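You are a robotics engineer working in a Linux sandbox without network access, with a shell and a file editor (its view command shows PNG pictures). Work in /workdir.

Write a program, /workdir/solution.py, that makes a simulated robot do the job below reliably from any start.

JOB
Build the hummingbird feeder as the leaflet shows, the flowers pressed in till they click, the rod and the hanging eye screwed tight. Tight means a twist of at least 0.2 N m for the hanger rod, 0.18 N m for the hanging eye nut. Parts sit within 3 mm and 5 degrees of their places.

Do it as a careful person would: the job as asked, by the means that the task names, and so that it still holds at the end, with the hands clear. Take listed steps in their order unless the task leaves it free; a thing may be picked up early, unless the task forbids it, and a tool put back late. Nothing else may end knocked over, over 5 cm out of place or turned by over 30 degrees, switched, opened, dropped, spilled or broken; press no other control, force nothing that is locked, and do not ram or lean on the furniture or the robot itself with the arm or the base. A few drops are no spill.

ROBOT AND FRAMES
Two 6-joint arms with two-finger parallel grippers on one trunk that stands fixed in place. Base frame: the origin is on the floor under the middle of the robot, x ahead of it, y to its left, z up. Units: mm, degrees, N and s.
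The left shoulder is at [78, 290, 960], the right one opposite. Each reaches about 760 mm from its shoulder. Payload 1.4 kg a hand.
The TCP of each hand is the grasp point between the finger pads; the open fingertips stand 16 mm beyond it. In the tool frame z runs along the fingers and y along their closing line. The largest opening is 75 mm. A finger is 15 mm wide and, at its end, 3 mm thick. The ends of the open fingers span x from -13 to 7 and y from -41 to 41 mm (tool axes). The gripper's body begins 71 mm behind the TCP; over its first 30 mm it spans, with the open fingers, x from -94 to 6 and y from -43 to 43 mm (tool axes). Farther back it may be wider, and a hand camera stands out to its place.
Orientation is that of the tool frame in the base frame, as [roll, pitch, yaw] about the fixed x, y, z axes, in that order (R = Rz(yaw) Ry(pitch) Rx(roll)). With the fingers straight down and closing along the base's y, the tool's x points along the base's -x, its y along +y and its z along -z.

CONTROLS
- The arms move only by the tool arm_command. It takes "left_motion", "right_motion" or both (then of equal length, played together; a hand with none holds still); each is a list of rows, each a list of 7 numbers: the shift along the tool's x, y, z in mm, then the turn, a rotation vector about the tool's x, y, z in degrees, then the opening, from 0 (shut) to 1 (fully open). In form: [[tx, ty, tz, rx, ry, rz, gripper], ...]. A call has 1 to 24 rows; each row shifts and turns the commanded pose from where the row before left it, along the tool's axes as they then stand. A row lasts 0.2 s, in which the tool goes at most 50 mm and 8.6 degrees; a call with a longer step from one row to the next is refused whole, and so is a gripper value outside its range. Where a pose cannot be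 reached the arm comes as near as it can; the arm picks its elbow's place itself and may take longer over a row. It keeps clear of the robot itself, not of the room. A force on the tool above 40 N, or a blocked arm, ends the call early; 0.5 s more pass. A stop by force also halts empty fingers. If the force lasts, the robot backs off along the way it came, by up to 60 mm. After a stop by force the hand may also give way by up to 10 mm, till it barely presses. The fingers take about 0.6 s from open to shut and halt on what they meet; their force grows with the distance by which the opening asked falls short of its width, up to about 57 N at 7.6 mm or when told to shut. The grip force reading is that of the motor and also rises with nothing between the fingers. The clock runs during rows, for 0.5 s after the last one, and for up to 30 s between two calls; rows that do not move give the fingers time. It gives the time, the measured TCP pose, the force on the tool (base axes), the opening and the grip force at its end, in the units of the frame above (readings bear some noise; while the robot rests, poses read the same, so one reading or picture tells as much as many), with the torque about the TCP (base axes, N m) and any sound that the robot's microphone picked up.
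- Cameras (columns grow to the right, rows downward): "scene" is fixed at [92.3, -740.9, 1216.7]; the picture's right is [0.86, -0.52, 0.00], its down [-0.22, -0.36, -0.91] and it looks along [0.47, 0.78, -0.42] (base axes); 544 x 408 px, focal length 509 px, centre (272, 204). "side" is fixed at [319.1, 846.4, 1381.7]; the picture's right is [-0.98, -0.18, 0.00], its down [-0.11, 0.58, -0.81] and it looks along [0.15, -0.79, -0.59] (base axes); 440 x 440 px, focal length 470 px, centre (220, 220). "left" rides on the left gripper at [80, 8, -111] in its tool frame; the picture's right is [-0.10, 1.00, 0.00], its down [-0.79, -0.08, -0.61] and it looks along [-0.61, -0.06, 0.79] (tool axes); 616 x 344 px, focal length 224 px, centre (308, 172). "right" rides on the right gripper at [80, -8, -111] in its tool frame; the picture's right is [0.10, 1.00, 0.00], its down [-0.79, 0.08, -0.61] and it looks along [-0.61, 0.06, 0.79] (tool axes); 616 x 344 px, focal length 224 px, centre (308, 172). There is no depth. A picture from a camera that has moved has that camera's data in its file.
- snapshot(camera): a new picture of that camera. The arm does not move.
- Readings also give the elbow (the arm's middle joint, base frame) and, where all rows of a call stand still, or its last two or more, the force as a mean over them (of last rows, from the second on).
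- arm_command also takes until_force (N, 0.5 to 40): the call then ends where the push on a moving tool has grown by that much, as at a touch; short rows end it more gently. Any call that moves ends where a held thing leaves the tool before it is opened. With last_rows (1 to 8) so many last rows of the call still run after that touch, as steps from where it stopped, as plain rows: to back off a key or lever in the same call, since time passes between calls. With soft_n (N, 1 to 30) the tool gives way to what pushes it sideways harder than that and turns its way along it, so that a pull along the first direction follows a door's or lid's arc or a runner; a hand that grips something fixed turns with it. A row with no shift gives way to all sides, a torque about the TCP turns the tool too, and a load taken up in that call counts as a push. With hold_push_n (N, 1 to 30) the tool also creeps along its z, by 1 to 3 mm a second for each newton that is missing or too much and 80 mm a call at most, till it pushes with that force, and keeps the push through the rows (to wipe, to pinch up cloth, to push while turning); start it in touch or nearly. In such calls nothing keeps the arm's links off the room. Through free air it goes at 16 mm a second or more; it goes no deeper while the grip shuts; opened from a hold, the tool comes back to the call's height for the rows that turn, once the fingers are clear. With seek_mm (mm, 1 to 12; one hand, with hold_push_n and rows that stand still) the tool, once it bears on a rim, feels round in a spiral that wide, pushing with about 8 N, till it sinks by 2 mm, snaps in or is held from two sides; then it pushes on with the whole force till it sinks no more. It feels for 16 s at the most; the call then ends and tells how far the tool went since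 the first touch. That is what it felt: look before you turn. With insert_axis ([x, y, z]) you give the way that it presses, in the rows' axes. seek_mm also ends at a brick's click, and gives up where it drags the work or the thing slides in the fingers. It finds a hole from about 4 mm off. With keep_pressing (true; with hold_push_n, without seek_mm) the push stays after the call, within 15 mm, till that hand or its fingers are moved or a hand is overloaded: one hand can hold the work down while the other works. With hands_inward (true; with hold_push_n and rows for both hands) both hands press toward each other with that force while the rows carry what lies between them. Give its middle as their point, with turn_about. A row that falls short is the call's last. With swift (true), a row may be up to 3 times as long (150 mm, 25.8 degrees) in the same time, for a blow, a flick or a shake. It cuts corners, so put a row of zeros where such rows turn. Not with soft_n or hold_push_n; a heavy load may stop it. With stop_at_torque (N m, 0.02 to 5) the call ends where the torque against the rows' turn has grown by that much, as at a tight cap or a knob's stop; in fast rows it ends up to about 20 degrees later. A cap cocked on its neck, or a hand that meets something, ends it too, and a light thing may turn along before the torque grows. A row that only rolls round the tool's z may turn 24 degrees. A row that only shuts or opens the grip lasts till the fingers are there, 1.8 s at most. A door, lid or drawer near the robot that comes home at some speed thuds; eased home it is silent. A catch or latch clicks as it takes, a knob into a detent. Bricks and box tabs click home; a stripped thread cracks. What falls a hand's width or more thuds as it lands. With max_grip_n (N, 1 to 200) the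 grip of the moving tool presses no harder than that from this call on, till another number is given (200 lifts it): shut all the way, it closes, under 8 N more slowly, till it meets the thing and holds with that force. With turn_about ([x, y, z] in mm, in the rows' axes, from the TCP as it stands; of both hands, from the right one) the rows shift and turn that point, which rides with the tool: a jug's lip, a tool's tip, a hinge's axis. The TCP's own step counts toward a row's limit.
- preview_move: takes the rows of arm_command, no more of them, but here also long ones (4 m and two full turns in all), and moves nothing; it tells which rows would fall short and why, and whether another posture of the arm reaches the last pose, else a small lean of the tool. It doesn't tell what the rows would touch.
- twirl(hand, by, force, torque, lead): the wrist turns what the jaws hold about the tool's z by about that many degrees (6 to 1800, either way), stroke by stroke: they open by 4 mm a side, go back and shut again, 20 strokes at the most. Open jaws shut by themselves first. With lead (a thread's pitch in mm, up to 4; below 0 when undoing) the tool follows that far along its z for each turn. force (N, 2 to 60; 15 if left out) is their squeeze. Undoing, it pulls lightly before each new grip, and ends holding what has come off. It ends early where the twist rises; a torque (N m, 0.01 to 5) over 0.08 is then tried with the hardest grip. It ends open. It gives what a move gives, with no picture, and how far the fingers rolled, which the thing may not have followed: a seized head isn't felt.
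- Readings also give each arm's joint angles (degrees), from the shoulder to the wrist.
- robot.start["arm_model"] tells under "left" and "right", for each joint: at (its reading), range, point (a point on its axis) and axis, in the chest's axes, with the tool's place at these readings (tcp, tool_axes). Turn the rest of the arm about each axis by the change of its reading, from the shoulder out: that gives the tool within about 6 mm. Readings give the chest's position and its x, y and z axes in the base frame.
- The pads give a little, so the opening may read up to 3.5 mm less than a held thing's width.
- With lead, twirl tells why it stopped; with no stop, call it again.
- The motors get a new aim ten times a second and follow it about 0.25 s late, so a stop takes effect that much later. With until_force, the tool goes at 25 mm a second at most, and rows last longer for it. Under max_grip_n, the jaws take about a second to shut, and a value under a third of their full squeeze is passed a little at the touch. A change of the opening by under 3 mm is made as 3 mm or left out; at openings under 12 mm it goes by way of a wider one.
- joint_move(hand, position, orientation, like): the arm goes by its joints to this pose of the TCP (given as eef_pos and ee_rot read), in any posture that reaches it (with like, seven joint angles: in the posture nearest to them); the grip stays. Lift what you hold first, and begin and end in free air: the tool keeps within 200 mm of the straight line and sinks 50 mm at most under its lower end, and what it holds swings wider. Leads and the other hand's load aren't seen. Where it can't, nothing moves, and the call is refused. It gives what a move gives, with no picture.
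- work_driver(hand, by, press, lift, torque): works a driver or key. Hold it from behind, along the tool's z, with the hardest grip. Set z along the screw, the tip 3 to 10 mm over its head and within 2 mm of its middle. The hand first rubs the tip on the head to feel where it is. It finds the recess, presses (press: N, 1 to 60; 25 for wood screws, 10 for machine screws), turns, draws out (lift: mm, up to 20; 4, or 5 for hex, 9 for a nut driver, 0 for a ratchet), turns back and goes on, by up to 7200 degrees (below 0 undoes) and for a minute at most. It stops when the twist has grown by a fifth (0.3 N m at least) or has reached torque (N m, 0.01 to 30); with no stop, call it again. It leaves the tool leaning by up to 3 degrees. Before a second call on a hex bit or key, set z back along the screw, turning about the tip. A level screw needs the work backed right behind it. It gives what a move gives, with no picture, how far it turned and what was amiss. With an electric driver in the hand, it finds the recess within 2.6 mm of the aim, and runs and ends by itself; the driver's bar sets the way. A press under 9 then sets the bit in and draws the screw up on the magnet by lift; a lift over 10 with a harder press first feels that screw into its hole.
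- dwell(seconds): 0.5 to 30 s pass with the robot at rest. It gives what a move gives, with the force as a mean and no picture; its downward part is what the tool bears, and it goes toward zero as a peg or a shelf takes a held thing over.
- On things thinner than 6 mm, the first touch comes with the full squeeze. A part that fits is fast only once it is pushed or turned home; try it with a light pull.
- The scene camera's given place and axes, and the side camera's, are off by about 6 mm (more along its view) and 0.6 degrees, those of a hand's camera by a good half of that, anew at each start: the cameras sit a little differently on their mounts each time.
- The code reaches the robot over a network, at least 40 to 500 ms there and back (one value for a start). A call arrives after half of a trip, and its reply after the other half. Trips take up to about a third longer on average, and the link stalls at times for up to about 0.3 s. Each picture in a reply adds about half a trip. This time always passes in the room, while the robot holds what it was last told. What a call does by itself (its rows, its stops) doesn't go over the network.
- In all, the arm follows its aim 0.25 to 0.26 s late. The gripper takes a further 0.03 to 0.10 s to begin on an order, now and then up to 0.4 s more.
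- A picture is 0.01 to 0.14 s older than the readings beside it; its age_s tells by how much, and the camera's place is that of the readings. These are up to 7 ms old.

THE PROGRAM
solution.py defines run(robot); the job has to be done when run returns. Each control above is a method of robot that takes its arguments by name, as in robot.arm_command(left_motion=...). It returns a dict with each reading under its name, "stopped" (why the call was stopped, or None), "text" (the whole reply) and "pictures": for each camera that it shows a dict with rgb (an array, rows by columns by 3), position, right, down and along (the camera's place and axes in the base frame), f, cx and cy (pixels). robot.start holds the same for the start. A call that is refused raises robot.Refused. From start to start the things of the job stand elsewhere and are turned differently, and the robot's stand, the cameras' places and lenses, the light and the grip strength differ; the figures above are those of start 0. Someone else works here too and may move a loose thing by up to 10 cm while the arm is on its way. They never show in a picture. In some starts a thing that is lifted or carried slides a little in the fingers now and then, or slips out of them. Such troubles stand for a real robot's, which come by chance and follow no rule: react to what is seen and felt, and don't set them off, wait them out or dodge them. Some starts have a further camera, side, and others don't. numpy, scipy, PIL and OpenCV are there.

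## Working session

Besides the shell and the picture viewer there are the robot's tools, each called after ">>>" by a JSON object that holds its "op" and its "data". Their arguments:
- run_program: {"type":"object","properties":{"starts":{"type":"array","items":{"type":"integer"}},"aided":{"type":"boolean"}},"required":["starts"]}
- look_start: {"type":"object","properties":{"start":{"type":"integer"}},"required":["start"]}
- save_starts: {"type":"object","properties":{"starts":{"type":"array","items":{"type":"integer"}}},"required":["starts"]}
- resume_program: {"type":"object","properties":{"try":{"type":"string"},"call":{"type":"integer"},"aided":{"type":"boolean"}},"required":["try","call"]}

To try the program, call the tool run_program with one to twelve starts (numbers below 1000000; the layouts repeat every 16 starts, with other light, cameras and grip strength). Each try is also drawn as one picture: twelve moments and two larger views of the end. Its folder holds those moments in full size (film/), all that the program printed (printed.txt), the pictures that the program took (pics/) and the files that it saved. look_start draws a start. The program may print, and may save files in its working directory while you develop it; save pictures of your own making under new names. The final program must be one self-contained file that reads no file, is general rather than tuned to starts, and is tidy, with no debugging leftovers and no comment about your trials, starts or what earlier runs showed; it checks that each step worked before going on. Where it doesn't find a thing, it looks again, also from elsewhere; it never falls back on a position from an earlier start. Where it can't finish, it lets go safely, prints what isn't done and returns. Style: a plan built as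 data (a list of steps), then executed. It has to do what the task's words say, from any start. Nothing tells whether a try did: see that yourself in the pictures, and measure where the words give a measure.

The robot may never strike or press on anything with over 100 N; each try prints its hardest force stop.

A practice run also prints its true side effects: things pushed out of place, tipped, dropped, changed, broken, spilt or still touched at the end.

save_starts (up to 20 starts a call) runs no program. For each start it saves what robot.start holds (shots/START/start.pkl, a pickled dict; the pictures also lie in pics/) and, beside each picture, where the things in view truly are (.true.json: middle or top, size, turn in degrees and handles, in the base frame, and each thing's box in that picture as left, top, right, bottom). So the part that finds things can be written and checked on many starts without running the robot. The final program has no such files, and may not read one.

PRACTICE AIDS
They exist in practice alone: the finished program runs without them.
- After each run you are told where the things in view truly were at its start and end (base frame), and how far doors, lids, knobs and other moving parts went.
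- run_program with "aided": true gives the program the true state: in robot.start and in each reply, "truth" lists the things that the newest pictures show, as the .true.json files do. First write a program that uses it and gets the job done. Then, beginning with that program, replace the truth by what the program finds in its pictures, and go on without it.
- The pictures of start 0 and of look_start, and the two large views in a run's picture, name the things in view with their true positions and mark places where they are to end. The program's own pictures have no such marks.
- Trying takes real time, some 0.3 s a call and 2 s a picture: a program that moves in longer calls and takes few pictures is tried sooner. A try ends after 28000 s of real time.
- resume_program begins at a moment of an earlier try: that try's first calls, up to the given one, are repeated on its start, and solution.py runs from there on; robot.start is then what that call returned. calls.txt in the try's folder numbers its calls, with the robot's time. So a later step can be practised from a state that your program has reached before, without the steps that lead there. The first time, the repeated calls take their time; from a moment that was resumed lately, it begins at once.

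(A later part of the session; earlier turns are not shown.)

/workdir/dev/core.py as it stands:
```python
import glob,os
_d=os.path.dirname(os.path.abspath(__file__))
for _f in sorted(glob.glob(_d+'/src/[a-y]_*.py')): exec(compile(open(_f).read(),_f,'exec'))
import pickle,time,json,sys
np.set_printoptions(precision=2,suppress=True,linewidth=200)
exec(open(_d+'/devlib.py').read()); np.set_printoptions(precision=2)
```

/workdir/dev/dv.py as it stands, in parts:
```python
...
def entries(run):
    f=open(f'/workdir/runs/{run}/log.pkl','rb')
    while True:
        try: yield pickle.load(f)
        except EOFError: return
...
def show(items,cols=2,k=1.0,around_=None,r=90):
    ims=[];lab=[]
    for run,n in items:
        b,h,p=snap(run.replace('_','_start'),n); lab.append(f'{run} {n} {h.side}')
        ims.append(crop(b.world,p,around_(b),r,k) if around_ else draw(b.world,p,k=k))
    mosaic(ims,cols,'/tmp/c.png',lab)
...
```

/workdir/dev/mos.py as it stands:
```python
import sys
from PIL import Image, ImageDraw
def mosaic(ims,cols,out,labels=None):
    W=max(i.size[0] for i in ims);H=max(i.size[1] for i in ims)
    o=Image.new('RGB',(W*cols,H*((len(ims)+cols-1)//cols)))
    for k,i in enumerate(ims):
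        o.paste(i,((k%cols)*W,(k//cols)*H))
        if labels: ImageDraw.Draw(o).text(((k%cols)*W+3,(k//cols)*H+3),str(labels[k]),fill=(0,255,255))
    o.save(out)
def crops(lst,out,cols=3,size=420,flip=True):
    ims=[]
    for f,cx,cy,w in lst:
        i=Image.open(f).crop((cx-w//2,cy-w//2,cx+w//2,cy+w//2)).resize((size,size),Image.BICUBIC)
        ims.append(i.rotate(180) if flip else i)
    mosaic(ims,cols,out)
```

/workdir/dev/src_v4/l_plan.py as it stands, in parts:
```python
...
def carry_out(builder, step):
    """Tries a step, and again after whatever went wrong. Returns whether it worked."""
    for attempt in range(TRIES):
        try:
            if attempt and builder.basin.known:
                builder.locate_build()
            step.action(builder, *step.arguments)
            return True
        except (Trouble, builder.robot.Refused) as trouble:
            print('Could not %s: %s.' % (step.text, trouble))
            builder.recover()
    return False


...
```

>>> {"op": "run_program", "data": {"starts": [32,34,35,38,39,40,42,43,44,45,46,47], "aided": true}}

```text
start 32: the program ran to its end; ended at 1338 s after 675 calls; force stops 0; side effects: none; picture: runs/018_start32/film.png
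truly, at the start (base frame, mm): nectar basin middle [568.0, 35.0, 778.0], turned 52.0 degrees; feeder cover middle [452.0, 370.0, 758.0], turned -79.0 degrees; perch ring middle [481.0, -180.0, 752.0], turned -101.0 degrees; feeder rain roof middle [623.0, 322.0, 766.0], turned -89.0 degrees; ant moat cup middle [431.0, 82.0, 758.0], turned -99.0 degrees; hanger rod middle [523.0, -319.0, 813.0], turned -89.0 degrees; hanging eye nut middle [393.0, -324.0, 756.0], turned 82.0 degrees; flower port middle [397.0, 155.0, 756.0], turned 115.0 degrees; flower port middle [393.0, -7.0, 756.0], turned -157.0 degrees; flower port middle [358.0, 48.0, 747.0], turned -88.0 degrees; flower port middle [652.0, 209.0, 756.0], turned -156.0 degrees; feeder parts board middle [547.0, 71.0, 744.0], turned -89.0 degrees
truly, at the end (base frame, mm): nectar basin middle [433.0, 378.0, 778.0], turned -81.0 degrees; feeder cover middle [433.0, 377.0, 787.0], turned 118.0 degrees; perch ring middle [433.0, 377.0, 791.0], turned 119.0 degrees; feeder rain roof middle [432.0, 378.0, 881.0], turned 178.0 degrees; ant moat cup middle [433.0, 377.0, 917.0], turned -165.0 degrees; hanger rod middle [433.0, 378.0, 870.0], turned 149.0 degrees; hanging eye nut middle [433.0, 378.0, 950.0], turned 54.0 degrees; flower port middle [472.0, 398.0, 786.0], turned -16.0 degrees; flower port middle [412.0, 416.0, 786.0], turned 32.0 degrees; flower port middle [394.0, 356.0, 786.0], turned 162.0 degrees; flower port middle [454.0, 338.0, 786.0], turned -7.0 degrees; feeder parts board middle [547.0, 71.0, 744.0], turned -89.0 degrees
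truly, parts that move: meter cupboard door turns from 0 (shut) to 105 (open) degrees: 0 at the start, 0 to 0 on the way, 0 at the end

start 34: the program ran to its end; ended at 1225 s after 792 calls; force stops 0; side effects: none; picture: runs/018_start34/film.png
truly, at the start (base frame, mm): nectar basin middle [476.0, 197.0, 778.0], turned -156.0 degrees; feeder cover middle [450.0, 481.0, 758.0], turned -79.0 degrees; perch ring middle [559.0, -58.0, 752.0], turned -170.0 degrees; feeder rain roof middle [621.0, 432.0, 766.0], turned -89.0 degrees; ant moat cup middle [406.0, 5.0, 758.0], turned 55.0 degrees; hanger rod middle [517.0, -209.0, 813.0], turned -89.0 degrees; hanging eye nut middle [398.0, -214.0, 756.0], turned -170.0 degrees; flower port middle [354.0, 240.0, 747.0], turned -33.0 degrees; flower port middle [357.0, 145.0, 747.0], turned 89.0 degrees; flower port middle [646.0, 307.0, 756.0], turned -170.0 degrees; flower port middle [600.0, 190.0, 756.0], turned 50.0 degrees; feeder parts board middle [543.0, 182.0, 744.0], turned -89.0 degrees
truly, at the end (base frame, mm): nectar basin middle [489.0, 193.0, 778.0], turned 23.0 degrees; feeder cover middle [489.0, 193.0, 787.0], turned 55.0 degrees; perch ring middle [489.0, 193.0, 791.0], turned -35.0 degrees; feeder rain roof middle [489.0, 192.0, 881.0], turned 159.0 degrees; ant moat cup middle [488.0, 193.0, 917.0], turned -1.0 degrees; hanger rod middle [489.0, 193.0, 870.0], turned 101.0 degrees; hanging eye nut middle [489.0, 193.0, 950.0], turned -96.0 degrees; flower port middle [453.0, 218.0, 786.0], turned 145.0 degrees; flower port middle [525.0, 168.0, 786.0], turned 11.0 degrees; flower port middle [464.0, 157.0, 786.0], turned 52.0 degrees; flower port middle [514.0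, 229.0, 786.0], turned -135.0 degrees

start 35: the program ran to its end; ended at 933 s after 604 calls; force stops 0; side effects: none; picture: runs/018_start35/film.png
truly, at the start (base frame, mm): nectar basin middle [475.0, 63.0, 778.0], turned 177.0 degrees; feeder cover middle [448.0, 320.0, 758.0], turned -80.0 degrees; perch ring middle [468.0, -230.0, 752.0], turned -102.0 degrees; feeder rain roof middle [657.0, 137.0, 766.0], turned 72.0 degrees; ant moat cup middle [621.0, -136.0, 758.0], turned 76.0 degrees; hanger rod middle [508.0, -370.0, 813.0], turned -90.0 degrees; hanging eye nut middle [375.0, -401.0, 756.0], turned 124.0 degrees; flower port middle [355.0, 175.0, 743.0], turned -131.0 degrees; flower port middle [380.0, -62.0, 756.0], turned 59.0 degrees; flower port middle [468.0, 200.0, 756.0], turned -90.0 degrees; flower port middle [675.0, 1.0, 756.0], turned -12.0 degrees; feeder parts board middle [538.0, 20.0, 744.0], turned -90.0 degrees
truly, at the end (base frame, mm): nectar basin middle [385.0, 347.0, 778.0], turned 122.0 degrees; feeder cover middle [385.0, 348.0, 787.0], turned 178.0 degrees; perch ring middle [385.0, 348.0, 791.0], turned -92.0 degrees; feeder rain roof middle [385.0, 348.0, 881.0], turned 97.0 degrees; ant moat cup middle [459.0, 64.0, 758.0], turned 169.0 degrees; hanger rod middle [385.0, 347.0, 870.0], turned -112.0 degrees; hanging eye nut middle [375.0, -400.0, 756.0], turned 124.0 degrees; flower port middle [429.0, 346.0, 786.0], turned -152.0 degrees; flower port middle [384.0, 304.0, 786.0], turned 26.0 degrees; flower port middle [387.0, 392.0, 786.0], turned -108.0 degrees; flower port middle [341.0, 349.0, 786.0], turned -105.0 degrees

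start 38: the program ran to its end; ended at 1321 s after 933 calls; force stops 0; side effects: feeder eye is still touched; picture: runs/018_start38/film.png
truly, at the start (base frame, mm): nectar basin middle [555.0, 68.0, 778.0], turned 138.0 degrees; feeder cover middle [461.0, 381.0, 758.0], turned -80.0 degrees; perch ring middle [564.0, -163.0, 752.0], turned 89.0 degrees; feeder rain roof middle [718.0, 303.0, 766.0], turned 5.0 degrees; ant moat cup middle [390.0, 11.0, 758.0], turned -57.0 degrees; hanger rod middle [515.0, -310.0, 813.0], turned -90.0 degrees; hanging eye nut middle [441.0, -94.0, 756.0], turned 74.0 degrees; flower port middle [431.0, 81.0, 756.0], turned -11.0 degrees; flower port middle [522.0, 253.0, 756.0], turned 178.0 degrees; flower port middle [480.0, 261.0, 756.0], turned -90.0 degrees; flower port middle [586.0, 310.0, 756.0], turned -153.0 degrees
truly, at the end (base frame, mm): nectar basin middle [473.0, 360.0, 778.0], turned 92.0 degrees; feeder cover middle [473.0, 360.0, 787.0], turned -178.0 degrees; perch ring middle [473.0, 360.0, 791.0], turned 3.0 degrees; feeder rain roof middle [473.0, 360.0, 881.0], turned 54.0 degrees; ant moat cup middle [473.0, 361.0, 917.0], turned 2.0 degrees; hanger rod middle [473.0, 360.0, 870.0], turned -94.0 degrees; hanging eye nut middle [471.0, 363.0, 959.0], turned 169.0 degrees; flower port middle [471.0, 404.0, 786.0], turned -79.0 degrees; flower port middle [517.0, 361.0, 786.0], turned -178.0 degrees; flower port middle [475.0, 316.0, 786.0], turned -104.0 degrees; flower port middle [429.0, 358.0, 786.0], turned 126.0 degrees; feeder parts board middle [548.0, 80.0, 744.0], turned -90.0 degrees
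truly, parts that move: meter cupboard door turns from 0 (shut) to 105 (open) degrees: 0 at the start, 0 to 0 on the way, 0 at the end

start 39: the program ran to its end; ended at 1215 s after 779 calls; force stops 0; side effects: none; picture: runs/018_start39/film.png
truly, at the start (base frame, mm): nectar basin middle [478.0, 73.0, 778.0], turned -89.0 degrees; feeder cover middle [412.0, 358.0, 758.0], turned -11.0 degrees; perch ring middle [474.0, -177.0, 752.0], turned -101.0 degrees; feeder rain roof middle [672.0, 272.0, 766.0], turned 147.0 degrees; ant moat cup middle [589.0, 18.0, 758.0], turned -79.0 degrees; hanger rod middle [517.0, -316.0, 813.0], turned -89.0 degrees; hanging eye nut middle [407.0, -364.0, 747.0], turned 131.0 degrees; flower port middle [382.0, 131.0, 756.0], turned 79.0 degrees; flower port middle [590.0, 77.0, 756.0], turned -174.0 degrees; flower port middle [449.0, 158.0, 752.0], turned -69.0 degrees; flower port middle [486.0, -33.0, 756.0], turned 108.0 degrees
truly, at the end (base frame, mm): nectar basin middle [422.0, 360.0, 778.0], turned 139.0 degrees; feeder cover middle [422.0, 361.0, 787.0], turned 164.0 degrees; perch ring middle [423.0, 360.0, 791.0], turned 165.0 degrees; feeder rain roof middle [422.0, 360.0, 881.0], turned 50.0 degrees; ant moat cup middle [422.0, 360.0, 917.0], turned -148.0 degrees; hanger rod middle [422.0, 360.0, 870.0], turned 163.0 degrees; hanging eye nut middle [422.0, 360.0, 950.0], turned 58.0 degrees; flower port middle [380.0, 372.0, 786.0], turned -75.0 degrees; flower port middle [410.0, 318.0, 786.0], turned 74.0 degrees; flower port middle [465.0, 349.0, 786.0], turned -135.0 degrees; flower port middle [434.0, 403.0, 786.0], turned 2.0 degrees
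truly, parts that move: meter cupboard door turns from 0 (shut) to 105 (open) degrees: 0 at the start, 0 to 0 on the way, 0 at the end

start 40: the program ran to its end; ended at 1215 s after 790 calls; force stops 0; side effects: feeder eye is still touched; picture: runs/018_start40/film.png
truly, at the start (base frame, mm): nectar basin middle [478.0, 170.0, 778.0], turned -90.0 degrees; feeder cover middle [448.0, 470.0, 758.0], turned -80.0 degrees; perch ring middle [584.0, -70.0, 752.0], turned -39.0 degrees; feeder rain roof middle [679.0, 353.0, 766.0], turned -77.0 degrees; ant moat cup middle [413.0, 60.0, 758.0], turned -90.0 degrees; hanger rod middle [508.0, -220.0, 813.0], turned -90.0 degrees; hanging eye nut middle [413.0, -281.0, 747.0], turned -74.0 degrees; flower port middle [614.0, 185.0, 756.0], turned 8.0 degrees; flower port middle [362.0, 163.0, 747.0], turned 72.0 degrees; flower port middle [593.0, 237.0, 756.0], turned 5.0 degrees; flower port middle [360.0, 346.0, 747.0], turned -3.0 degrees; feeder parts board middle [538.0, 170.0, 744.0], turned -90.0 degrees
truly, at the end (base frame, mm): nectar basin middle [552.0, 152.0, 778.0], turned -131.0 degrees; feeder cover middle [553.0, 152.0, 787.0], turned -161.0 degrees; perch ring middle [553.0, 152.0, 791.0], turned 20.0 degrees; feeder rain roof middle [552.0, 152.0, 881.0], turned -62.0 degrees; ant moat cup middle [552.0, 152.0, 917.0], turned -90.0 degrees; hanger rod middle [552.0, 152.0, 870.0], turned -119.0 degrees; hanging eye nut middle [552.0, 152.0, 950.0], turned -103.0 degrees; flower port middle [594.0, 166.0, 786.0], turned 18.0 degrees; flower port middle [567.0, 110.0, 786.0], turned 33.0 degrees; flower port middle [511.0, 137.0, 786.0], turned 20.0 degrees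; flower port middle [538.0, 193.0, 786.0], turned -99.0 degrees; feeder parts board middle [539.0, 170.0, 744.0], turned -90.0 degrees; feeder leaflet middle [898.0, 70.0, 868.0], turned -93.0 degrees
truly, parts that move: meter cupboard door turns from 0 (shut) to 105 (open) degrees: 0 at the start, 0 to 0 on the way, 0 at the end

start 42: the program ran to its end; ended at 1399 s after 871 calls; force stops 0; side effects: feeder eye is still touched; picture: runs/018_start42/film.png
truly, at the start (base frame, mm): nectar basin middle [479.0, 215.0, 778.0], turned -90.0 degrees; feeder cover middle [451.0, 528.0, 758.0], turned 69.0 degrees; perch ring middle [448.0, -46.0, 752.0], turned 179.0 degrees; feeder rain roof middle [659.0, 358.0, 766.0], turned 66.0 degrees; ant moat cup middle [628.0, 161.0, 758.0], turned -164.0 degrees; hanger rod middle [511.0, -175.0, 813.0], turned -90.0 degrees; hanging eye nut middle [568.0, -218.0, 747.0], turned -177.0 degrees; flower port middle [578.0, 530.0, 756.0], turned 76.0 degrees; flower port middle [378.0, 234.0, 756.0], turned -21.0 degrees; flower port middle [524.0, 394.0, 756.0], turned 33.0 degrees; flower port middle [585.0, 60.0, 756.0], turned -177.0 degrees
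truly, at the end (base frame, mm): nectar basin middle [477.0, 202.0, 778.0], turned 21.0 degrees; feeder cover middle [477.0, 202.0, 787.0], turned 143.0 degrees; perch ring middle [477.0, 202.0, 791.0], turned -37.0 degrees; feeder rain roof middle [477.0, 202.0, 881.0], turned 24.0 degrees; ant moat cup middle [477.0, 202.0, 917.0], turned 168.0 degrees; hanger rod middle [477.0, 202.0, 871.0], turned 43.0 degrees; hanging eye nut middle [477.0, 202.0, 951.0], turned 159.0 degrees; flower port middle [450.0, 167.0, 786.0], turned 93.0 degrees; flower port middle [442.0, 229.0, 786.0], turned 78.0 degrees; flower port middle [504.0, 237.0, 786.0], turned 110.0 degrees; flower port middle [512.0, 175.0, 786.0], turned -96.0 degrees; feeder parts board middle [539.0, 215.0, 744.0], turned -90.0 degrees; feeder leaflet middle [825.0, -1.0, 868.0], turned -90.0 degrees
truly, parts that move: meter cupboard door turns from 0 (shut) to 105 (open) degrees: 0 at the start, 0 to 0 on the way, 0 at the end

start 43: the program ran to its end; ended at 1158 s after 712 calls; force stops 0; side effects: none; picture: runs/018_start43/film.png
truly, at the start (base frame, mm): nectar basin middle [490.0, 180.0, 778.0], turned -99.0 degrees; feeder cover middle [440.0, 445.0, 758.0], turned -79.0 degrees; perch ring middle [602.0, -55.0, 752.0], turned -57.0 degrees; feeder rain roof middle [611.0, 398.0, 766.0], turned -89.0 degrees; ant moat cup middle [433.0, -67.0, 758.0], turned -6.0 degrees; hanger rod middle [511.0, -244.0, 813.0], turned -89.0 degrees; hanging eye nut middle [396.0, -260.0, 756.0], turned -9.0 degrees; flower port middle [610.0, 181.0, 756.0], turned 119.0 degrees; flower port middle [382.0, 229.0, 756.0], turned 1.0 degrees; flower port middle [616.0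, 281.0, 756.0], turned -161.0 degrees; flower port middle [357.0, -43.0, 744.0], turned -159.0 degrees
truly, at the end (base frame, mm): nectar basin middle [438.0, 459.0, 778.0], turned 90.0 degrees; feeder cover middle [438.0, 460.0, 787.0], turned 65.0 degrees; perch ring middle [438.0, 460.0, 791.0], turned 155.0 degrees; feeder rain roof middle [439.0, 459.0, 881.0], turned 148.0 degrees; ant moat cup middle [439.0, 459.0, 917.0], turned -64.0 degrees; hanger rod middle [438.0, 459.0, 870.0], turned 125.0 degrees; hanging eye nut middle [438.0, 459.0, 950.0], turned 94.0 degrees; flower port middle [420.0, 420.0, 786.0], turned 4.0 degrees; flower port middle [478.0, 441.0, 786.0], turned -160.0 degrees; flower port middle [398.0, 478.0, 786.0], turned 7.0 degrees; flower port middle [457.0, 499.0, 786.0], turned -8.0 degrees
truly, parts that move: meter cupboard door turns from 0 (shut) to 105 (open) degrees: 0 at the start, 0 to 0 on the way, 0 at the end

start 44: the program ran to its end; ended at 1346 s after 737 calls; force stops 0; side effects: feeder eye is still touched; picture: runs/018_start44/film.png
truly, at the start (base frame, mm): nectar basin middle [474.0, 179.0, 778.0], turned -91.0 degrees; feeder cover middle [451.0, 480.0, 758.0], turned -81.0 degrees; perch ring middle [459.0, -70.0, 752.0], turned -103.0 degrees; feeder rain roof middle [720.0, 426.0, 765.0], turned -141.0 degrees; ant moat cup middle [620.0, 33.0, 758.0], turned 75.0 degrees; hanger rod middle [496.0, -211.0, 813.0], turned -91.0 degrees; hanging eye nut middle [483.0, 85.0, 756.0], turned -169.0 degrees; flower port middle [590.0, 224.0, 756.0], turned 154.0 degrees; flower port middle [360.0, 202.0, 747.0], turned 113.0 degrees; flower port middle [640.0, 295.0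, 756.0], turned 102.0 degrees; flower port middle [518.0, 358.0, 756.0], turned 121.0 degrees; feeder parts board middle [534.0, 178.0, 744.0], turned -91.0 degrees
truly, at the end (base frame, mm): nectar basin middle [460.0, 180.0, 778.0], turned 39.0 degrees; feeder cover middle [461.0, 180.0, 787.0], turned 15.0 degrees; perch ring middle [461.0, 180.0, 791.0], turned 15.0 degrees; feeder rain roof middle [461.0, 179.0, 881.0], turned -159.0 degrees; ant moat cup middle [461.0, 180.0, 917.0], turned 62.0 degrees; hanger rod middle [460.0, 180.0, 870.0], turned 19.0 degrees; hanging eye nut middle [460.0, 180.0, 951.0], turned 14.0 degrees; flower port middle [418.0, 168.0, 786.0], turned -39.0 degrees; flower port middle [449.0, 222.0, 786.0], turned -107.0 degrees; flower port middle [503.0, 191.0, 786.0], turned -156.0 degrees; flower port middle [472.0, 137.0, 786.0], turned -149.0 degrees; feeder parts board middle [535.0, 178.0, 744.0], turned -91.0 degrees
truly, parts that move: meter cupboard door turns from 0 (shut) to 105 (open) degrees: 0 at the start, 0 to 0 on the way, 0 at the end

start 45: the program ran to its end; ended at 1177 s after 778 calls; force stops 0; side effects: none; picture: runs/018_start45/film.png
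truly, at the start (base frame, mm): nectar basin middle [499.0, 85.0, 778.0], turned -89.0 degrees; feeder cover middle [409.0, 343.0, 758.0], turned -83.0 degrees; perch ring middle [456.0, -216.0, 752.0], turned -102.0 degrees; feeder rain roof middle [659.0, 268.0, 766.0], turned 164.0 degrees; ant moat cup middle [401.0, -76.0, 758.0], turned -90.0 degrees; hanger rod middle [496.0, -356.0, 813.0], turned -90.0 degrees; hanging eye nut middle [453.0, -347.0, 756.0], turned -1.0 degrees; flower port middle [634.0, 75.0, 756.0], turned 44.0 degrees; flower port middle [395.0, 15.0, 756.0], turned 145.0 degrees; flower port middle [541.0, -71.0, 756.0], turned -128.0 degrees; flower port middle [481.0, -84.0, 756.0], turned 87.0 degrees; feeder parts board middle [526.0, 34.0, 744.0], turned -90.0 degrees
truly, at the end (base frame, mm): nectar basin middle [418.0, 363.0, 778.0], turned 132.0 degrees; feeder cover middle [418.0, 363.0, 787.0], turned 115.0 degrees; perch ring middle [418.0, 362.0, 791.0], turned -155.0 degrees; feeder rain roof middle [418.0, 362.0, 881.0], turned 104.0 degrees; ant moat cup middle [417.0, 362.0, 917.0], turned -112.0 degrees; hanger rod middle [418.0, 363.0, 870.0], turned -130.0 degrees; hanging eye nut middle [418.0, 363.0, 950.0], turned 168.0 degrees; flower port middle [399.0, 402.0, 786.0], turned -36.0 degrees; flower port middle [378.0, 344.0, 786.0], turned 87.0 degrees; flower port middle [437.0, 323.0, 786.0], turned 176.0 degrees; flower port middle [458.0, 381.0, 786.0], turned 23.0 degrees
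truly, parts that move: meter cupboard door turns from 0 (shut) to 105 (open) degrees: 0 at the start, 0 to 0 on the way, 0 at the end

start 46: the program ran to its end; ended at 1361 s after 811 calls; force stops 0; side effects: none; picture: runs/018_start46/film.png
truly, at the start (base frame, mm): nectar basin middle [468.0, -18.0, 778.0], turned -69.0 degrees; feeder cover middle [448.0, 320.0, 758.0], turned -80.0 degrees; perch ring middle [468.0, -230.0, 752.0], turned -102.0 degrees; feeder rain roof middle [694.0, 240.0, 766.0], turned 9.0 degrees; ant moat cup middle [609.0, -23.0, 758.0], turned 145.0 degrees; hanger rod middle [508.0, -370.0, 813.0], turned -90.0 degrees; hanging eye nut middle [449.0, -412.0, 747.0], turned -178.0 degrees; flower port middle [605.0, 84.0, 756.0], turned 96.0 degrees; flower port middle [377.0, 181.0, 756.0], turned -153.0 degrees; flower port middle [511.0, 206.0, 756.0], turned -111.0 degrees; flower port middle [662.0, 106.0, 756.0], turned -127.0 degrees; feeder parts board middle [538.0, 20.0, 744.0], turned -90.0 degrees
truly, at the end (base frame, mm): nectar basin middle [424.0, 315.0, 778.0], turned -79.0 degrees; feeder cover middle [424.0, 315.0, 787.0], turned -145.0 degrees; perch ring middle [424.0, 315.0, 791.0], turned -54.0 degrees; feeder rain roof middle [425.0, 315.0, 881.0], turned 12.0 degrees; ant moat cup middle [424.0, 314.0, 917.0], turned -168.0 degrees; hanger rod middle [424.0, 315.0, 870.0], turned -60.0 degrees; hanging eye nut middle [449.0, -412.0, 747.0], turned -178.0 degrees; flower port middle [388.0, 289.0, 786.0], turned -97.0 degrees; flower port middle [398.0, 351.0, 786.0], turned 155.0 degrees; flower port middle [449.0, 279.0, 786.0], turned 169.0 degrees; flower port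 middle [460.0, 340.0, 786.0], turned -84.0 degrees
truly, parts that move: meter cupboard door turns from 0 (shut) to 105 (open) degrees: 0 at the start, 0 to 0 on the way, 0 at the end

start 47: the program ran to its end; ended at 1119 s after 720 calls; force stops 0; side effects: none; picture: runs/018_start47/film.png
truly, at the start (base frame, mm): nectar basin middle [518.0, 234.0, 778.0], turned 3.0 degrees; feeder cover middle [438.0, 504.0, 758.0], turned -78.0 degrees; perch ring middle [493.0, -49.0, 752.0], turned 1.0 degrees; feeder rain roof middle [681.0, 466.0, 766.0], turned 40.0 degrees; ant moat cup middle [500.0, 91.0, 758.0], turned -167.0 degrees; hanger rod middle [518.0, -183.0, 813.0], turned -88.0 degrees; hanging eye nut middle [354.0, -94.0, 743.0], turned -71.0 degrees; flower port middle [415.0, 194.0, 756.0], turned -19.0 degrees; flower port middle [631.0, 161.0, 756.0], turned -6.0 degrees; flower port middle [656.0, 333.0, 756.0], turned 177.0 degrees; flower port middle [585.0, 90.0, 756.0], turned -78.0 degrees; feeder parts board middle [537.0, 207.0, 744.0], turned -88.0 degrees
truly, at the end (base frame, mm): nectar basin middle [443.0, 503.0, 778.0], turned -114.0 degrees; feeder cover middle [443.0, 502.0, 787.0], turned 128.0 degrees; perch ring middle [443.0, 503.0, 791.0], turned -52.0 degrees; feeder rain roof middle [443.0, 503.0, 881.0], turned -11.0 degrees; ant moat cup middle [443.0, 503.0, 917.0], turned 157.0 degrees; hanger rod middle [443.0, 503.0, 870.0], turned 173.0 degrees; hanging eye nut middle [443.0, 503.0, 950.0], turned 28.0 degrees; flower port middle [478.0, 529.0, 786.0], turned -144.0 degrees; flower port middle [471.0, 468.0, 786.0], turned -48.0 degrees; flower port middle [416.0, 537.0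, 786.0], turned 66.0 degrees; flower port middle [409.0, 475.0, 786.0], turned -144.0 degrees; feeder parts board middle [537.0, 207.0, 744.0], turned -88.0 degrees
truly, parts that move: meter cupboard door turns from 0 (shut) to 105 (open) degrees: 0 at the start, 0 to 0 on the way, 0 at the end
```

```bash
cd /workdir/dev; for s in 32 34 35 38 39 40 42 43 44 45 46 47; do echo "== $s"; grep -h "TROUBLE\|DONE\|Error\|Timeout\|thud\|STOPPED\|False$" ../runs/018_start$s/log.txt | grep -v "released\|relay\|pull" | sed 's/  */ /g; s/Could not //' | cut -c1-140 | tail -22; grep CHECKPOINT ../runs/018_start$s/log.txt | awk '{gsub(/\]/,"",$2); printf "%s:%s ", $4,$2} END{print "real",$6,"cpu",$8}'; done
```

```text
== 32
 b.recover(); R0.say('DONE')
 if time.time()-T0>LIMIT: raise Timeout()
<run_path>.Timeout
0:23 1:26 2:77 3:77 4:140 5:177 6:247 7:321 8:388 9:486 10:597 11:802 12:858 13:932 14:1066 15:1338 real 8405 cpu 92
== 34
[792 1225] DONE
0:19 1:22 2:61 3:61 4:127 5:127 6:177 7:230 8:277 9:397 10:486 11:668 12:710 13:790 14:892 15:1215 real 8174 cpu 102
== 35
[108 160] TROUBLE press in flower 1: the left arm does not get there.
[565 858] TROUBLE slide the ant moat onto the rod: the left arm does not reach.
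[568 866] TROUBLE slide the ant moat onto the rod: the feeder is nowhere to be seen.
[582 896] TROUBLE slide the ant moat onto the rod: the feeder is nowhere to be seen.
[588 906] TROUBLE slide the ant moat onto the rod: the feeder is nowhere to be seen.
[594 916] TROUBLE slide the ant moat onto the rod: the feeder is nowhere to be seen.
[600 926] TROUBLE slide the ant moat onto the rod: the feeder is nowhere to be seen.
[604 933] STEP slide the ant moat onto the rod False
0:19 1:24 2:70 3:70 4:117 5:152 6:216 7:273 8:326 9:412 10:496 11:698 12:769 13:933 real 5813 cpu 94
== 38
[707 966] TROUBLE slide the rain roof onto the rod: the roof does not go in.
 if time.time()-T0>LIMIT: raise Timeout()
<run_path>.Timeout
0:24 1:28 2:92 3:120 4:159 5:193 6:256 7:410 8:466 9:588 10:668 11:862 12:1076 13:1148 real 7243 cpu 106
== 39
[779 1215] DONE
0:19 1:22 2:61 3:66 4:110 5:140 6:179 7:253 8:297 9:432 10:510 11:774 12:816 13:859 14:948 15:1205 real 8346 cpu 96
== 40
[755 1149] TROUBLE screw the hanging eye tight: the fingers missed the nut.
 if time.time()-T0>LIMIT: raise Timeout()
<run_path>.Timeout
0:17 1:19 2:68 3:68 4:123 5:123 6:168 7:215 8:255 9:323 10:408 11:589 12:668 13:714 14:860 real 5376 cpu 92
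== 42
[14 30] TROUBLE put the cover on the basin: the cover is not where it was.
[523 832] STOPPED stopped in row 5 (left hand): the held thing left the tool; the commanded pose is now the measured one
[523 832] TROUBLE slide the rain roof onto the rod: the roof slipped out.
 if time.time()-T0>LIMIT: raise Timeout()
<run_path>.Timeout
0:19 1:22 2:90 3:125 4:168 5:168 6:325 7:387 8:435 9:514 10:601 11:807 12:895 13:975 14:1131 real 6315 cpu 108
== 43
[712 1158] DONE
0:21 1:24 2:61 3:61 4:117 5:143 6:182 7:236 8:304 9:363 10:443 11:639 12:690 13:753 14:875 15:1148 real 7645 cpu 97
== 44
[16 35] TROUBLE put the cover on the basin: the cover is not where it was.
[607 1075] STOPPED stopped in row 7 (left hand): the held thing left the tool; the commanded pose is now the measured one
[607 1075] TROUBLE start the hanging eye on its thread: the nut slipped out.
 if time.time()-T0>LIMIT: raise Timeout()
<run_path>.Timeout
0:21 1:24 2:107 3:156 4:213 5:213 6:272 7:379 8:448 9:504 10:619 11:837 12:947 13:1055 14:1152 real 6786 cpu 88
== 45
[778 1177] DONE
0:26 1:31 2:74 3:74 4:123 5:153 6:220 7:271 8:389 9:470 10:559 11:740 12:785 13:847 14:947 15:1165 real 7735 cpu 111
== 46
[176 253] TROUBLE press in flower 3: the flower is not where it was.
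[620 997] TROUBLE start the hanging eye on its thread: the nut is nowhere to be seen.
[657 1066] TROUBLE start the hanging eye on its thread: the nut is nowhere to be seen.
[694 1135] TROUBLE start the hanging eye on its thread: the nut is nowhere to be seen.
[731 1205] TROUBLE start the hanging eye on its thread: the nut is nowhere to be seen.
[768 1276] TROUBLE start the hanging eye on its thread: the nut is nowhere to be seen.
[807 1352] TROUBLE start the hanging eye on its thread: the nut is nowhere to be seen.
[811 1361] STEP start the hanging eye on its thread False
0:18 1:21 2:71 3:71 4:121 5:158 6:198 7:242 8:365 9:458 10:543 11:790 12:844 13:934 14:1361 real 6914 cpu 144
== 47
[44 67] TROUBLE put the perch ring on the cover: the ring is not where it was.
[720 1119] DONE
0:17 1:20 2:56 3:56 4:125 5:152 6:195 7:256 8:341 9:410 10:492 11:652 12:737 13:786 14:884 15:1109 real 7297 cpu 94
```

```bash
cd /workdir/dev; Q=1 ./lg 018_35 532 590 150 | grep -v "study.* \(ring\|cover\|rod\|roof\|flower\) 0\.[5-9]" | head -70; Q=1 ./lg 018_35 100 112 150 | head -20
```

```text
534 regain cup 0.37 0.0 [0.0,0.0,0.0,0.0,0.0,0.0]
534 . study left cup 0.37
534 took cup 52.4 [0.2,0.1,-1.2,-0.0,0.2,-0.2]
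534 . move left [412.0,336.8,983.2] 7.72 spare 2.0 0
535 . move right [383.8,225.6,930.0] 60.0 spare 27.67 0
538 . study left ring 0.0
538 . study left cover 0.0
538 . study left rod 0.0
538 . study right cover 0.0
538 regain cup 0.0 0.0 [0.0,0.0,0.0,0.0,0.0,0.0]
538 . study left cup 0.0
538 . study right cup 0.53
541 . study left ring 0.0
541 . study left cover 0.0
541 . study left rod 0.0
541 . study right cover 0.0
541 regain cup 0.0 0.0 [0.0,0.0,0.0,0.0,0.0,0.0]
541 . study left cup 0.0
541 . study right cup 0.63
541 aim 10.23 [0.6,0.4,-0.0] tilt 6.52 rorirorocu
544 . study left ring 0.0
544 . study left cover 0.0
544 . study left rod 0.0
544 . study right cover 0.0
544 regain cup 0.0 0.0 [0.0,0.0,0.0,0.0,0.0,0.0]
544 . study left cup 0.0
544 . study right cup 0.46
544 aim 10.18 [0.9,1.5,-0.0] tilt 5.63 rorirorocu
547 . study left ring 0.0
547 . study left cover 0.0
547 . study left rod 0.0
547 . study right cover 0.0
547 regain cup 0.0 0.0 [0.0,0.0,0.0,0.0,0.0,0.0]
547 . study left cup 0.0
547 . study right cup 0.49
547 aim 8.84 [-1.4,1.6,0.0] tilt 6.11 rorirorocu
550 . study left ring 0.0
550 . study left cover 0.0
550 . study left rod 0.0
550 . study right cover 0.0
550 regain cup 0.0 0.0 [0.0,0.0,0.0,0.0,0.0,0.0]
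550 . study left cup 0.0
550 . study right cup 0.4
550 aim 8.95 [-1.2,-0.7,0.1] tilt 6.4 rorirorocu
553 . study left ring 0.0
553 . study left cover 0.0
553 . study left rod 0.0
553 . study right cover 0.0
553 regain cup 0.0 0.0 [0.0,0.0,0.0,0.0,0.0,0.0]
553 . study left cup 0.0
553 . study right cup 0.41
553 aim 7.36 [0.5,0.6,-0.0] tilt 5.77 rorirorocu
556 . study left ring 0.0
556 . study left cover 0.0
556 . study left rod 0.0
556 . study right cover 0.0
556 regain cup 0.0 0.0 [0.0,0.0,0.0,0.0,0.0,0.0]
556 . study left cup 0.0
556 . study right cup 0.35
556 aim 9.34 [-1.5,2.0,0.0] tilt 7.69 rorirorocu
559 . study left ring 0.0
559 . study left cover 0.0
559 . study left rod 0.0
559 . study right cover 0.0
559 regain cup 0.0 0.0 [0.0,0.0,0.0,0.0,0.0,0.0]
559 . study left cup 0.0
559 . study right cup 0.0
560 dipped 2.49 aside 3.85 tilt 5.78 TRUE basin [424,330,778] yaw 128 tilt 0 | cup [3,6,203] yaw 142 tilt 36
563 . study left ring 0.0
563 . study left cover 0.0
101 . move left [414.8,320.7,947.3] 10.0 spare 11.83 0
103 . study left ring 0.92
103 . study left cover 0.86
103 CHECKPOINT 5
103 STEP bring the feeder within easy reach True
103 . move left [332.2,186.3,868.7] 10.0 spare 51.62 0
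105 . study left ring 0.8
105 . study left cover 0.88
105 . study left roof 0.93
105 confirm flower 1.0 [353.7,177.2,746.9] 60.98
105 . study left flower 0.74
105 . study left flower 0.85
105 fetch flower [353.7,177.3,747.1] ('left',(2.8),25)
105 . move left [298.6,193.2,804.1] 36.05 spare 7.0 0
106 move left [298.6,193.2,804.1] 36.05 spare 7.29 1
107 move left [298.6,193.2,804.1] 36.05 spare 7.29 2
108 TROUBLE Could not press in flower 1: the left arm does not get there.
110 . move left [250.0,420.0,990.0] 0.0 spare 2.36 0
111 . move right [250.0,-380.0,990.0] 0.0 spare 55.0 0
112 . move left [413.7,320.6,948.8] 10.0 spare 55.0 0
```

```bash
cd /workdir/dev; cat > /tmp/t.py <<'E'
import sys,re
for s in sys.argv[2:]:
    o=[]
    for l in open(f'/workdir/runs/{sys.argv[1]}_start{s}/log.txt'):
        w=l.split(']',1)[-1].split()
        if not w: continue
        if w[0]=='stroke': o.append(f'\n   <{w[1][0]}{float(w[2]):.0f}° {float(w[3])-float(w[4]):.0f}>')
        elif w[0]=='stroked': o.append(f'{float(w[1]):.1f}/{float(w[3]):.0f}')
        elif w[0]=='leg': o.append(f'{float(w[2]):.2f}'[1:] if float(w[2])>=0 else w[2])
        elif w[0]=='wrenched': o.append(f'[h{float(w[1]):.1f} a{float(w[3]):.0f}]')
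        elif w[0]=='pull': o.append(f'pull:{"ok" if "True" in w else "NO"}')
        elif w[0]=='STEP' and 'tight' in l: o.append('DONE\n ')
        elif w[0]=='TROUBLE' and ('tight' in l or 'thread' in l): o.append('!!'+l.split(':')[-1].strip())
    print(s,' '.join(o))
E
python3 /tmp/t.py 018 32 34 35 38 39 40 42 43 44 45 46 47
```

```text
32 pull:ok 
   <l8° 225> 7.3/0 6.7/3 5.7/0 4.8/0 4.2/0 3.3/0 2.6/0 1.8/0 1.1/0 .14 .27 .35 .41 [h0.6 a6] DONE
  pull:ok 
   <l8° 225> 2.9/0 2.8/0 2.2/0 1.3/0 0.8/0 .08 .04 .05 .04 .04 .05 .09 [h0.5 a0] .03 .01 .07 .08 .06 .06 .05 [h-0.1 a0] .09 .07 .06 .08 .09 .05 .07 [h-1.2 a0] .08 .04 .09 .05 .07 .06 .08 [h-1.7 a3] .18 .27 .32 .35 .38 [h-1.7 a6] DONE
 
34 pull:ok 
   <l8° 225> 6.8/0 6.3/0 5.4/0 4.5/3 3.9/0 3.4/0 2.5/0 1.6/0 0.4/0 .07 .30 .36 .32 .43 [h0.0 a3] DONE
  pull:ok 
   <l15° 150> 1.9/3 1.1/0 .06 .02 .05 .04 .06 [h1.1 a0] .06 .11 .08 .06 .04 [h0.9 a0] .09 .08 .06 .07 .05 [h0.5 a0] .07 .07 .05 .08 .03 [h0.2 a0] .09 .09 .04 .05 .05 [h0.1 a0] .07 .06 .08 .04 .05 [h-0.8 a0] .07 .03 .03 .05 .04 [h-1.1 a0] .07 .06 .08 .07 .04 [h-1.2 a0] .05 .07 .06 .07 .05 [h-1.5 a3] .04 .05 .02 .03 .01 [h-1.4 a0] .07 .06 .05 .06 .05 [h-2.4 a0] .06 .05 .10 .08 .26 [h-2.6 a0] .29 .33 .40 [h-2.8 a18] DONE
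 
35 pull:ok 
   <l8° 225> 7.2/0 6.2/0 4.9/0 3.8/0 2.6/0 1.6/0 0.8/0 .03 .06 .05 .02 .05 .08 .09 [h-0.5 a0] .04 .08 .09 .05 .06 .07 .08 [h-1.1 a6] .01 .26 .37 .34 [h-1.2 a27] DONE
 
38 pull:ok 
   <l8° 225> 6.3/0 5.4/0 4.3/0 3.5/3 2.5/3 2.0/3 1.5/3 0.6/3 .01 .06 .05 .06 .08 .08 .05 [h0.0 a0] .05 .29 .38 .36 [h-0.4 a3] DONE
  pull:NO pull:NO pull:NO
39 pull:ok 
   <l0° 225> 7.3/21 .05 .06 .05 .07 .11 .07 .09 [h6.6 a24] .07 .02 .03 .06 .06 .05 .05 [h5.8 a18] .05 .05 .08 .06 .06 .07 .05 [h5.2 a0] .08 .05 .11 .07 .08 .05 .05 [h3.8 a0] .07 .07 .01 .07 .04 .03 .07 [h3.1 a0] .08 .06 .10 .01 .03 .07 .06 [h2.3 a0] .06 .05 .06 .06 .04 .01 .07 [h1.1 a18] .03 .08 .05 .07 .01 .09 .05 [h0.7 a0] .07 .29 .37 .40 [h0.9 a30] DONE
  pull:ok 
   <l8° 225> 2.4/0 1.9/0 1.2/0 .07 .07 .04 .01 .06 .08 .06 [h0.8 a0] .07 .03 .07 .06 .01 .07 .08 [h0.2 a3] .05 .05 .08 .05 .09 .09 .04 [h-0.3 a0] .10 .06 .11 .05 .04 .05 .03 [h-0.7 a3] .05 .07 .05 .04 .08 .07 .05 [h-1.1 a3] .08 .09 .08 .07 .05 .06 .03 [h-1.4 a3] .16 .25 .32 .34 .38 [h-3.1 a3] DONE
 
40 pull:ok 
   <l8° 225> 6.5/0 5.7/3 5.0/3 3.8/3 3.3/3 2.5/3 2.1/3 1.2/3 .08 .07 .06 .05 .05 .06 .04 [h0.1 a3] .09 .14 .30 .38 .42 [h0.2 a0] DONE
  pull:ok 
   <l22° 142> 3.1/0 2.6/0 2.3/0 1.7/0 1.4/0 0.9/0 .07 .07 .04 .04 [h0.5 a0] .07 .08 .04 .05 [h-0.1 a0] .09 .09 .07 .07 [h-0.1 a0] .09 .07 .05 .03 [h-0.5 a0] .10 .07 .05 .06 [h-0.8 a0] .09 .12 .08 .05 [h-1.4 a0] .09 .12 .05 .03 [h-1.8 a0] .06 .10 .03 .05 [h-2.2 a0] .10 .07 .26 .21 [h-2.6 a24] 
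   <l30° 142> .24 .30 .31 .25 [h-2.8 a9] !!the fingers missed the nut. 
   <l30° 128> -2.4/3 
   <l45° 128> .13 .23
42 pull:ok 
   <l0° 225> 7.0/3 6.6/3 5.6/3 5.2/9 4.2/12 
   <l0° 225> 4.1/0 3.2/9 2.5/0 1.2/3 0.3/45 .33 .43 [h0.1 a39] DONE
  pull:NO pull:ok 
   <l15° 150> 2.5/0 2.1/0 1.9/0 1.6/3 0.9/0 .10 .09 .10 .06 .08 [h0.8 a0] .06 .05 .09 .10 .04 [h0.4 a0] .06 .10 .08 .03 .05 [h0.1 a0] .04 .10 .05 .07 .08 [h-0.4 a0] 
   <l15° 150> .09 .05 .07 .09 .04 [h-0.6 a3] .10 .05 .07 .02 .04 [h-1.0 a0] .11 .05 .06 .05 .04 [h-1.6 a0]
43 pull:ok 
   <l8° 225> 6.7/0 5.7/0 5.5/0 4.6/0 3.5/0 2.8/3 2.4/0 0.7/0 .09 .07 .10 .06 .05 .08 .06 [h0.0 a0] .11 .25 .38 .41 [h0.0 a18] DONE
  pull:NO pull:ok 
   <l8° 195> 2.9/0 2.8/0 2.2/0 1.6/3 1.1/0 .07 .07 .08 .06 .04 .07 [h0.7 a0] .07 .05 .06 .07 .03 .07 [h-0.2 a0] .05 .05 .06 .06 .06 .12 [h-0.6 a0] .09 .08 .08 .05 .09 .06 [h-1.0 a0] .08 .09 .07 .08 .04 .02 [h-1.6 a0] .03 .05 .06 .14 .27 .30 [h-1.9 a36] 
   <l8° 218> .25 .35 .43 [h-2.1 a12] DONE
 
44 pull:ok 
   <l0° 225> 7.3/0 7.3/0 6.7/0 5.5/0 4.7/0 4.2/0 3.1/0 2.7/0 1.6/0 0.7/39 .28 .34 .46 [h0.8 a6] DONE
  !!the nut slipped out. pull:ok 
   <l8° 225> 4.1/0 3.4/0 3.0/0 1.9/0 0.3/3 .03 .10 .06 .06 .07 .03 .06 [h-0.1 a0] .10 .06 .09 .05 .10 .06 .04 [h-0.5 a0] .07 .08 .08 .10
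45 pull:ok 
   <l8° 225> 6.5/12 5.5/3 5.1/6 4.4/6 3.8/6 2.7/3 2.1/6 1.2/9 .06 .06 .05 .06 .08 .08 .06 [h0.3 a3] .16 .34 .38 [h0.6 a42] DONE
  pull:ok 
   <l8° 225> 3.0/0 2.4/3 1.9/0 1.4/0 1.1/0 .06 .06 .08 .04 .06 .10 .06 [h0.2 a0] .09 .04 .02 .04 .03 .05 .08 [h0.0 a0] .05 .04 .07 .06 .04 .03 .10 [h-0.1 a0] .06 .09 .11 .09 .03 .10 .11 [h-1.3 a0] .28 .33 .39 [h-1.7 a39] DONE
 
46 pull:ok 
   <l0° 225> 6.7/0 6.1/15 5.1/24 .10 .05 .05 .05 .08 .08 .07 [h4.2 a0] .05 .02 .09 .11 .03 .03 .05 [h3.3 a0] .05 .05 .05 .04 .04 .08 .05 [h2.9 a0] .05 .02 .04 .07 .03 .05 .05 [h2.5 a0] .06 .06 .06 .06 .04 .03 .04 [h1.8 a6] .02 .04 .06 .09 .07 .04 .04 [h0.6 a0] .08 .31 .40 [h0.1 a24] DONE
  !!the nut is nowhere to be seen. !!the nut is nowhere to be seen. !!the nut is nowhere to be seen. !!the nut is nowhere to be seen. !!the nut is nowhere to be seen. !!the nut is nowhere to be seen.
47 pull:ok 
   <l8° 225> 7.0/0 6.2/0 5.5/0 5.1/0 4.1/0 3.3/0 2.5/0 1.2/0 0.7/0 .08 .32 .34 .44 [h0.7 a21] DONE
  pull:ok 
   <l15° 158> 4.1/0 3.5/3 3.6/0 3.4/0 2.7/0 2.4/0 1.4/3 1.4/3 0.5/0 .10 .09 .06 .08 .03 [h0.4 a3] .04 .06 .08 .08 .03 [h0.3 a0] .08 .04 .06 .04 .06 [h-0.2 a3] .08 .06 .04 .05 .05 [h-0.8 a0] .18 .26 .34 .37 [h-1.3 a36] DONE
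 
```

```bash
cd /workdir/dev; ./lg 018_35 512 536 170; ./lg 018_35 560 604 170; python3 - <<'E'
from dv import *
for e in entries('018_start35'):
    if 106<=e[1]<=108: print(e[1],e[3]['left_joint angles'],e[3]['left_eef_pos'],e[3]['left_contact_force'],[l for l in e[3]['text'].split('\n') if 'reach' in l])
    if e[1]>108: break
os.path.exists('/tmp/c.png') and os.remove('/tmp/c.png')
show([('018_35',n) for n in (527,529,534,537,538,568)],2,1.3)
E
```

```text
517 took cup 51.2 [1.2,0.0,-0.6,-0.2,-0.3,-0.0]
526 confirm cup 0.75 [439.7,81.2,747.4] 0.21
526 fetch cup [439.7,81.2,746.7] ('left',(0.1),8)
534 regain cup 0.37 0.0 [0.0,0.0,0.0,0.0,0.0,0.0]
534 took cup 52.4 [0.2,0.1,-1.2,-0.0,0.2,-0.2]
560 dipped 2.49 aside 3.85 tilt 5.78 TRUE basin [424,330,778] yaw 128 tilt 0 | cup [3,6,203] yaw 142 tilt 36
563 regain cup 0.0 0.0 [0.0,0.0,0.0,0.0,0.0,0.0]
564 nudged 2.72 aside 4.4 tilt 5.73 TRUE basin [425,330,778] yaw 128 tilt 0 | cup [3,6,203] yaw 141 tilt 36
565 TROUBLE Could not slide the ant moat onto the rod: the left arm does not reach.
568 TROUBLE Could not slide the ant moat onto the rod: the feeder is nowhere to be seen.
571 regain cup 0.0 0.0 [0.0,0.0,0.0,0.0,0.0,0.0]
578 move left [250.0,420.0,990.0] 0.0 spare -2.38 0
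582 refind 0.0 [0.0,0.0,0.0,0.0,0.0,0.0]
582 TROUBLE Could not slide the ant moat onto the rod: the feeder is nowhere to be seen.
588 refind 0.0 [0.0,0.0,0.0,0.0,0.0,0.0]
588 TROUBLE Could not slide the ant moat onto the rod: the feeder is nowhere to be seen.
594 refind 0.0 [0.0,0.0,0.0,0.0,0.0,0.0]
594 TROUBLE Could not slide the ant moat onto the rod: the feeder is nowhere to be seen.
600 refind 0.0 [0.0,0.0,0.0,0.0,0.0,0.0]
600 TROUBLE Could not slide the ant moat onto the rod: the feeder is nowhere to be seen.
604 CHECKPOINT 13
604 STEP slide the ant moat onto the rod False
106 [26.5, -2.9, 0.0, 156.1, -9.5, 95.4, 9.9] [312.5, 183.2, 812.8] [2.2, -0.4, -0.7] ["left hand out of reach, approached as far as the arm can: row 7 (row 7: the arm would meet the robot's body; short by 6.0 mm and 2.0 degrees)"]
107 [26.6, -2.9, 0.0, 156.1, -10.3, 95.5, 10.0] [314.6, 181.6, 814.4] [2.6, -0.6, -0.1] ["left hand out of reach, approached as far as the arm can: row 1 (row 1: the arm would meet the robot's body; short by 3.0 mm and 0.0 degrees)"]
108 [26.6, -3.0, 0.0, 156.1, -10.3, 95.5, 10.0] [314.6, 181.6, 814.4] [2.0, -0.4, -0.7] ["left hand out of reach, approached as far as the arm can: row 1 (row 1: the arm would meet the robot's body; short by 5.0 mm and 0.0 degrees)"]
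```

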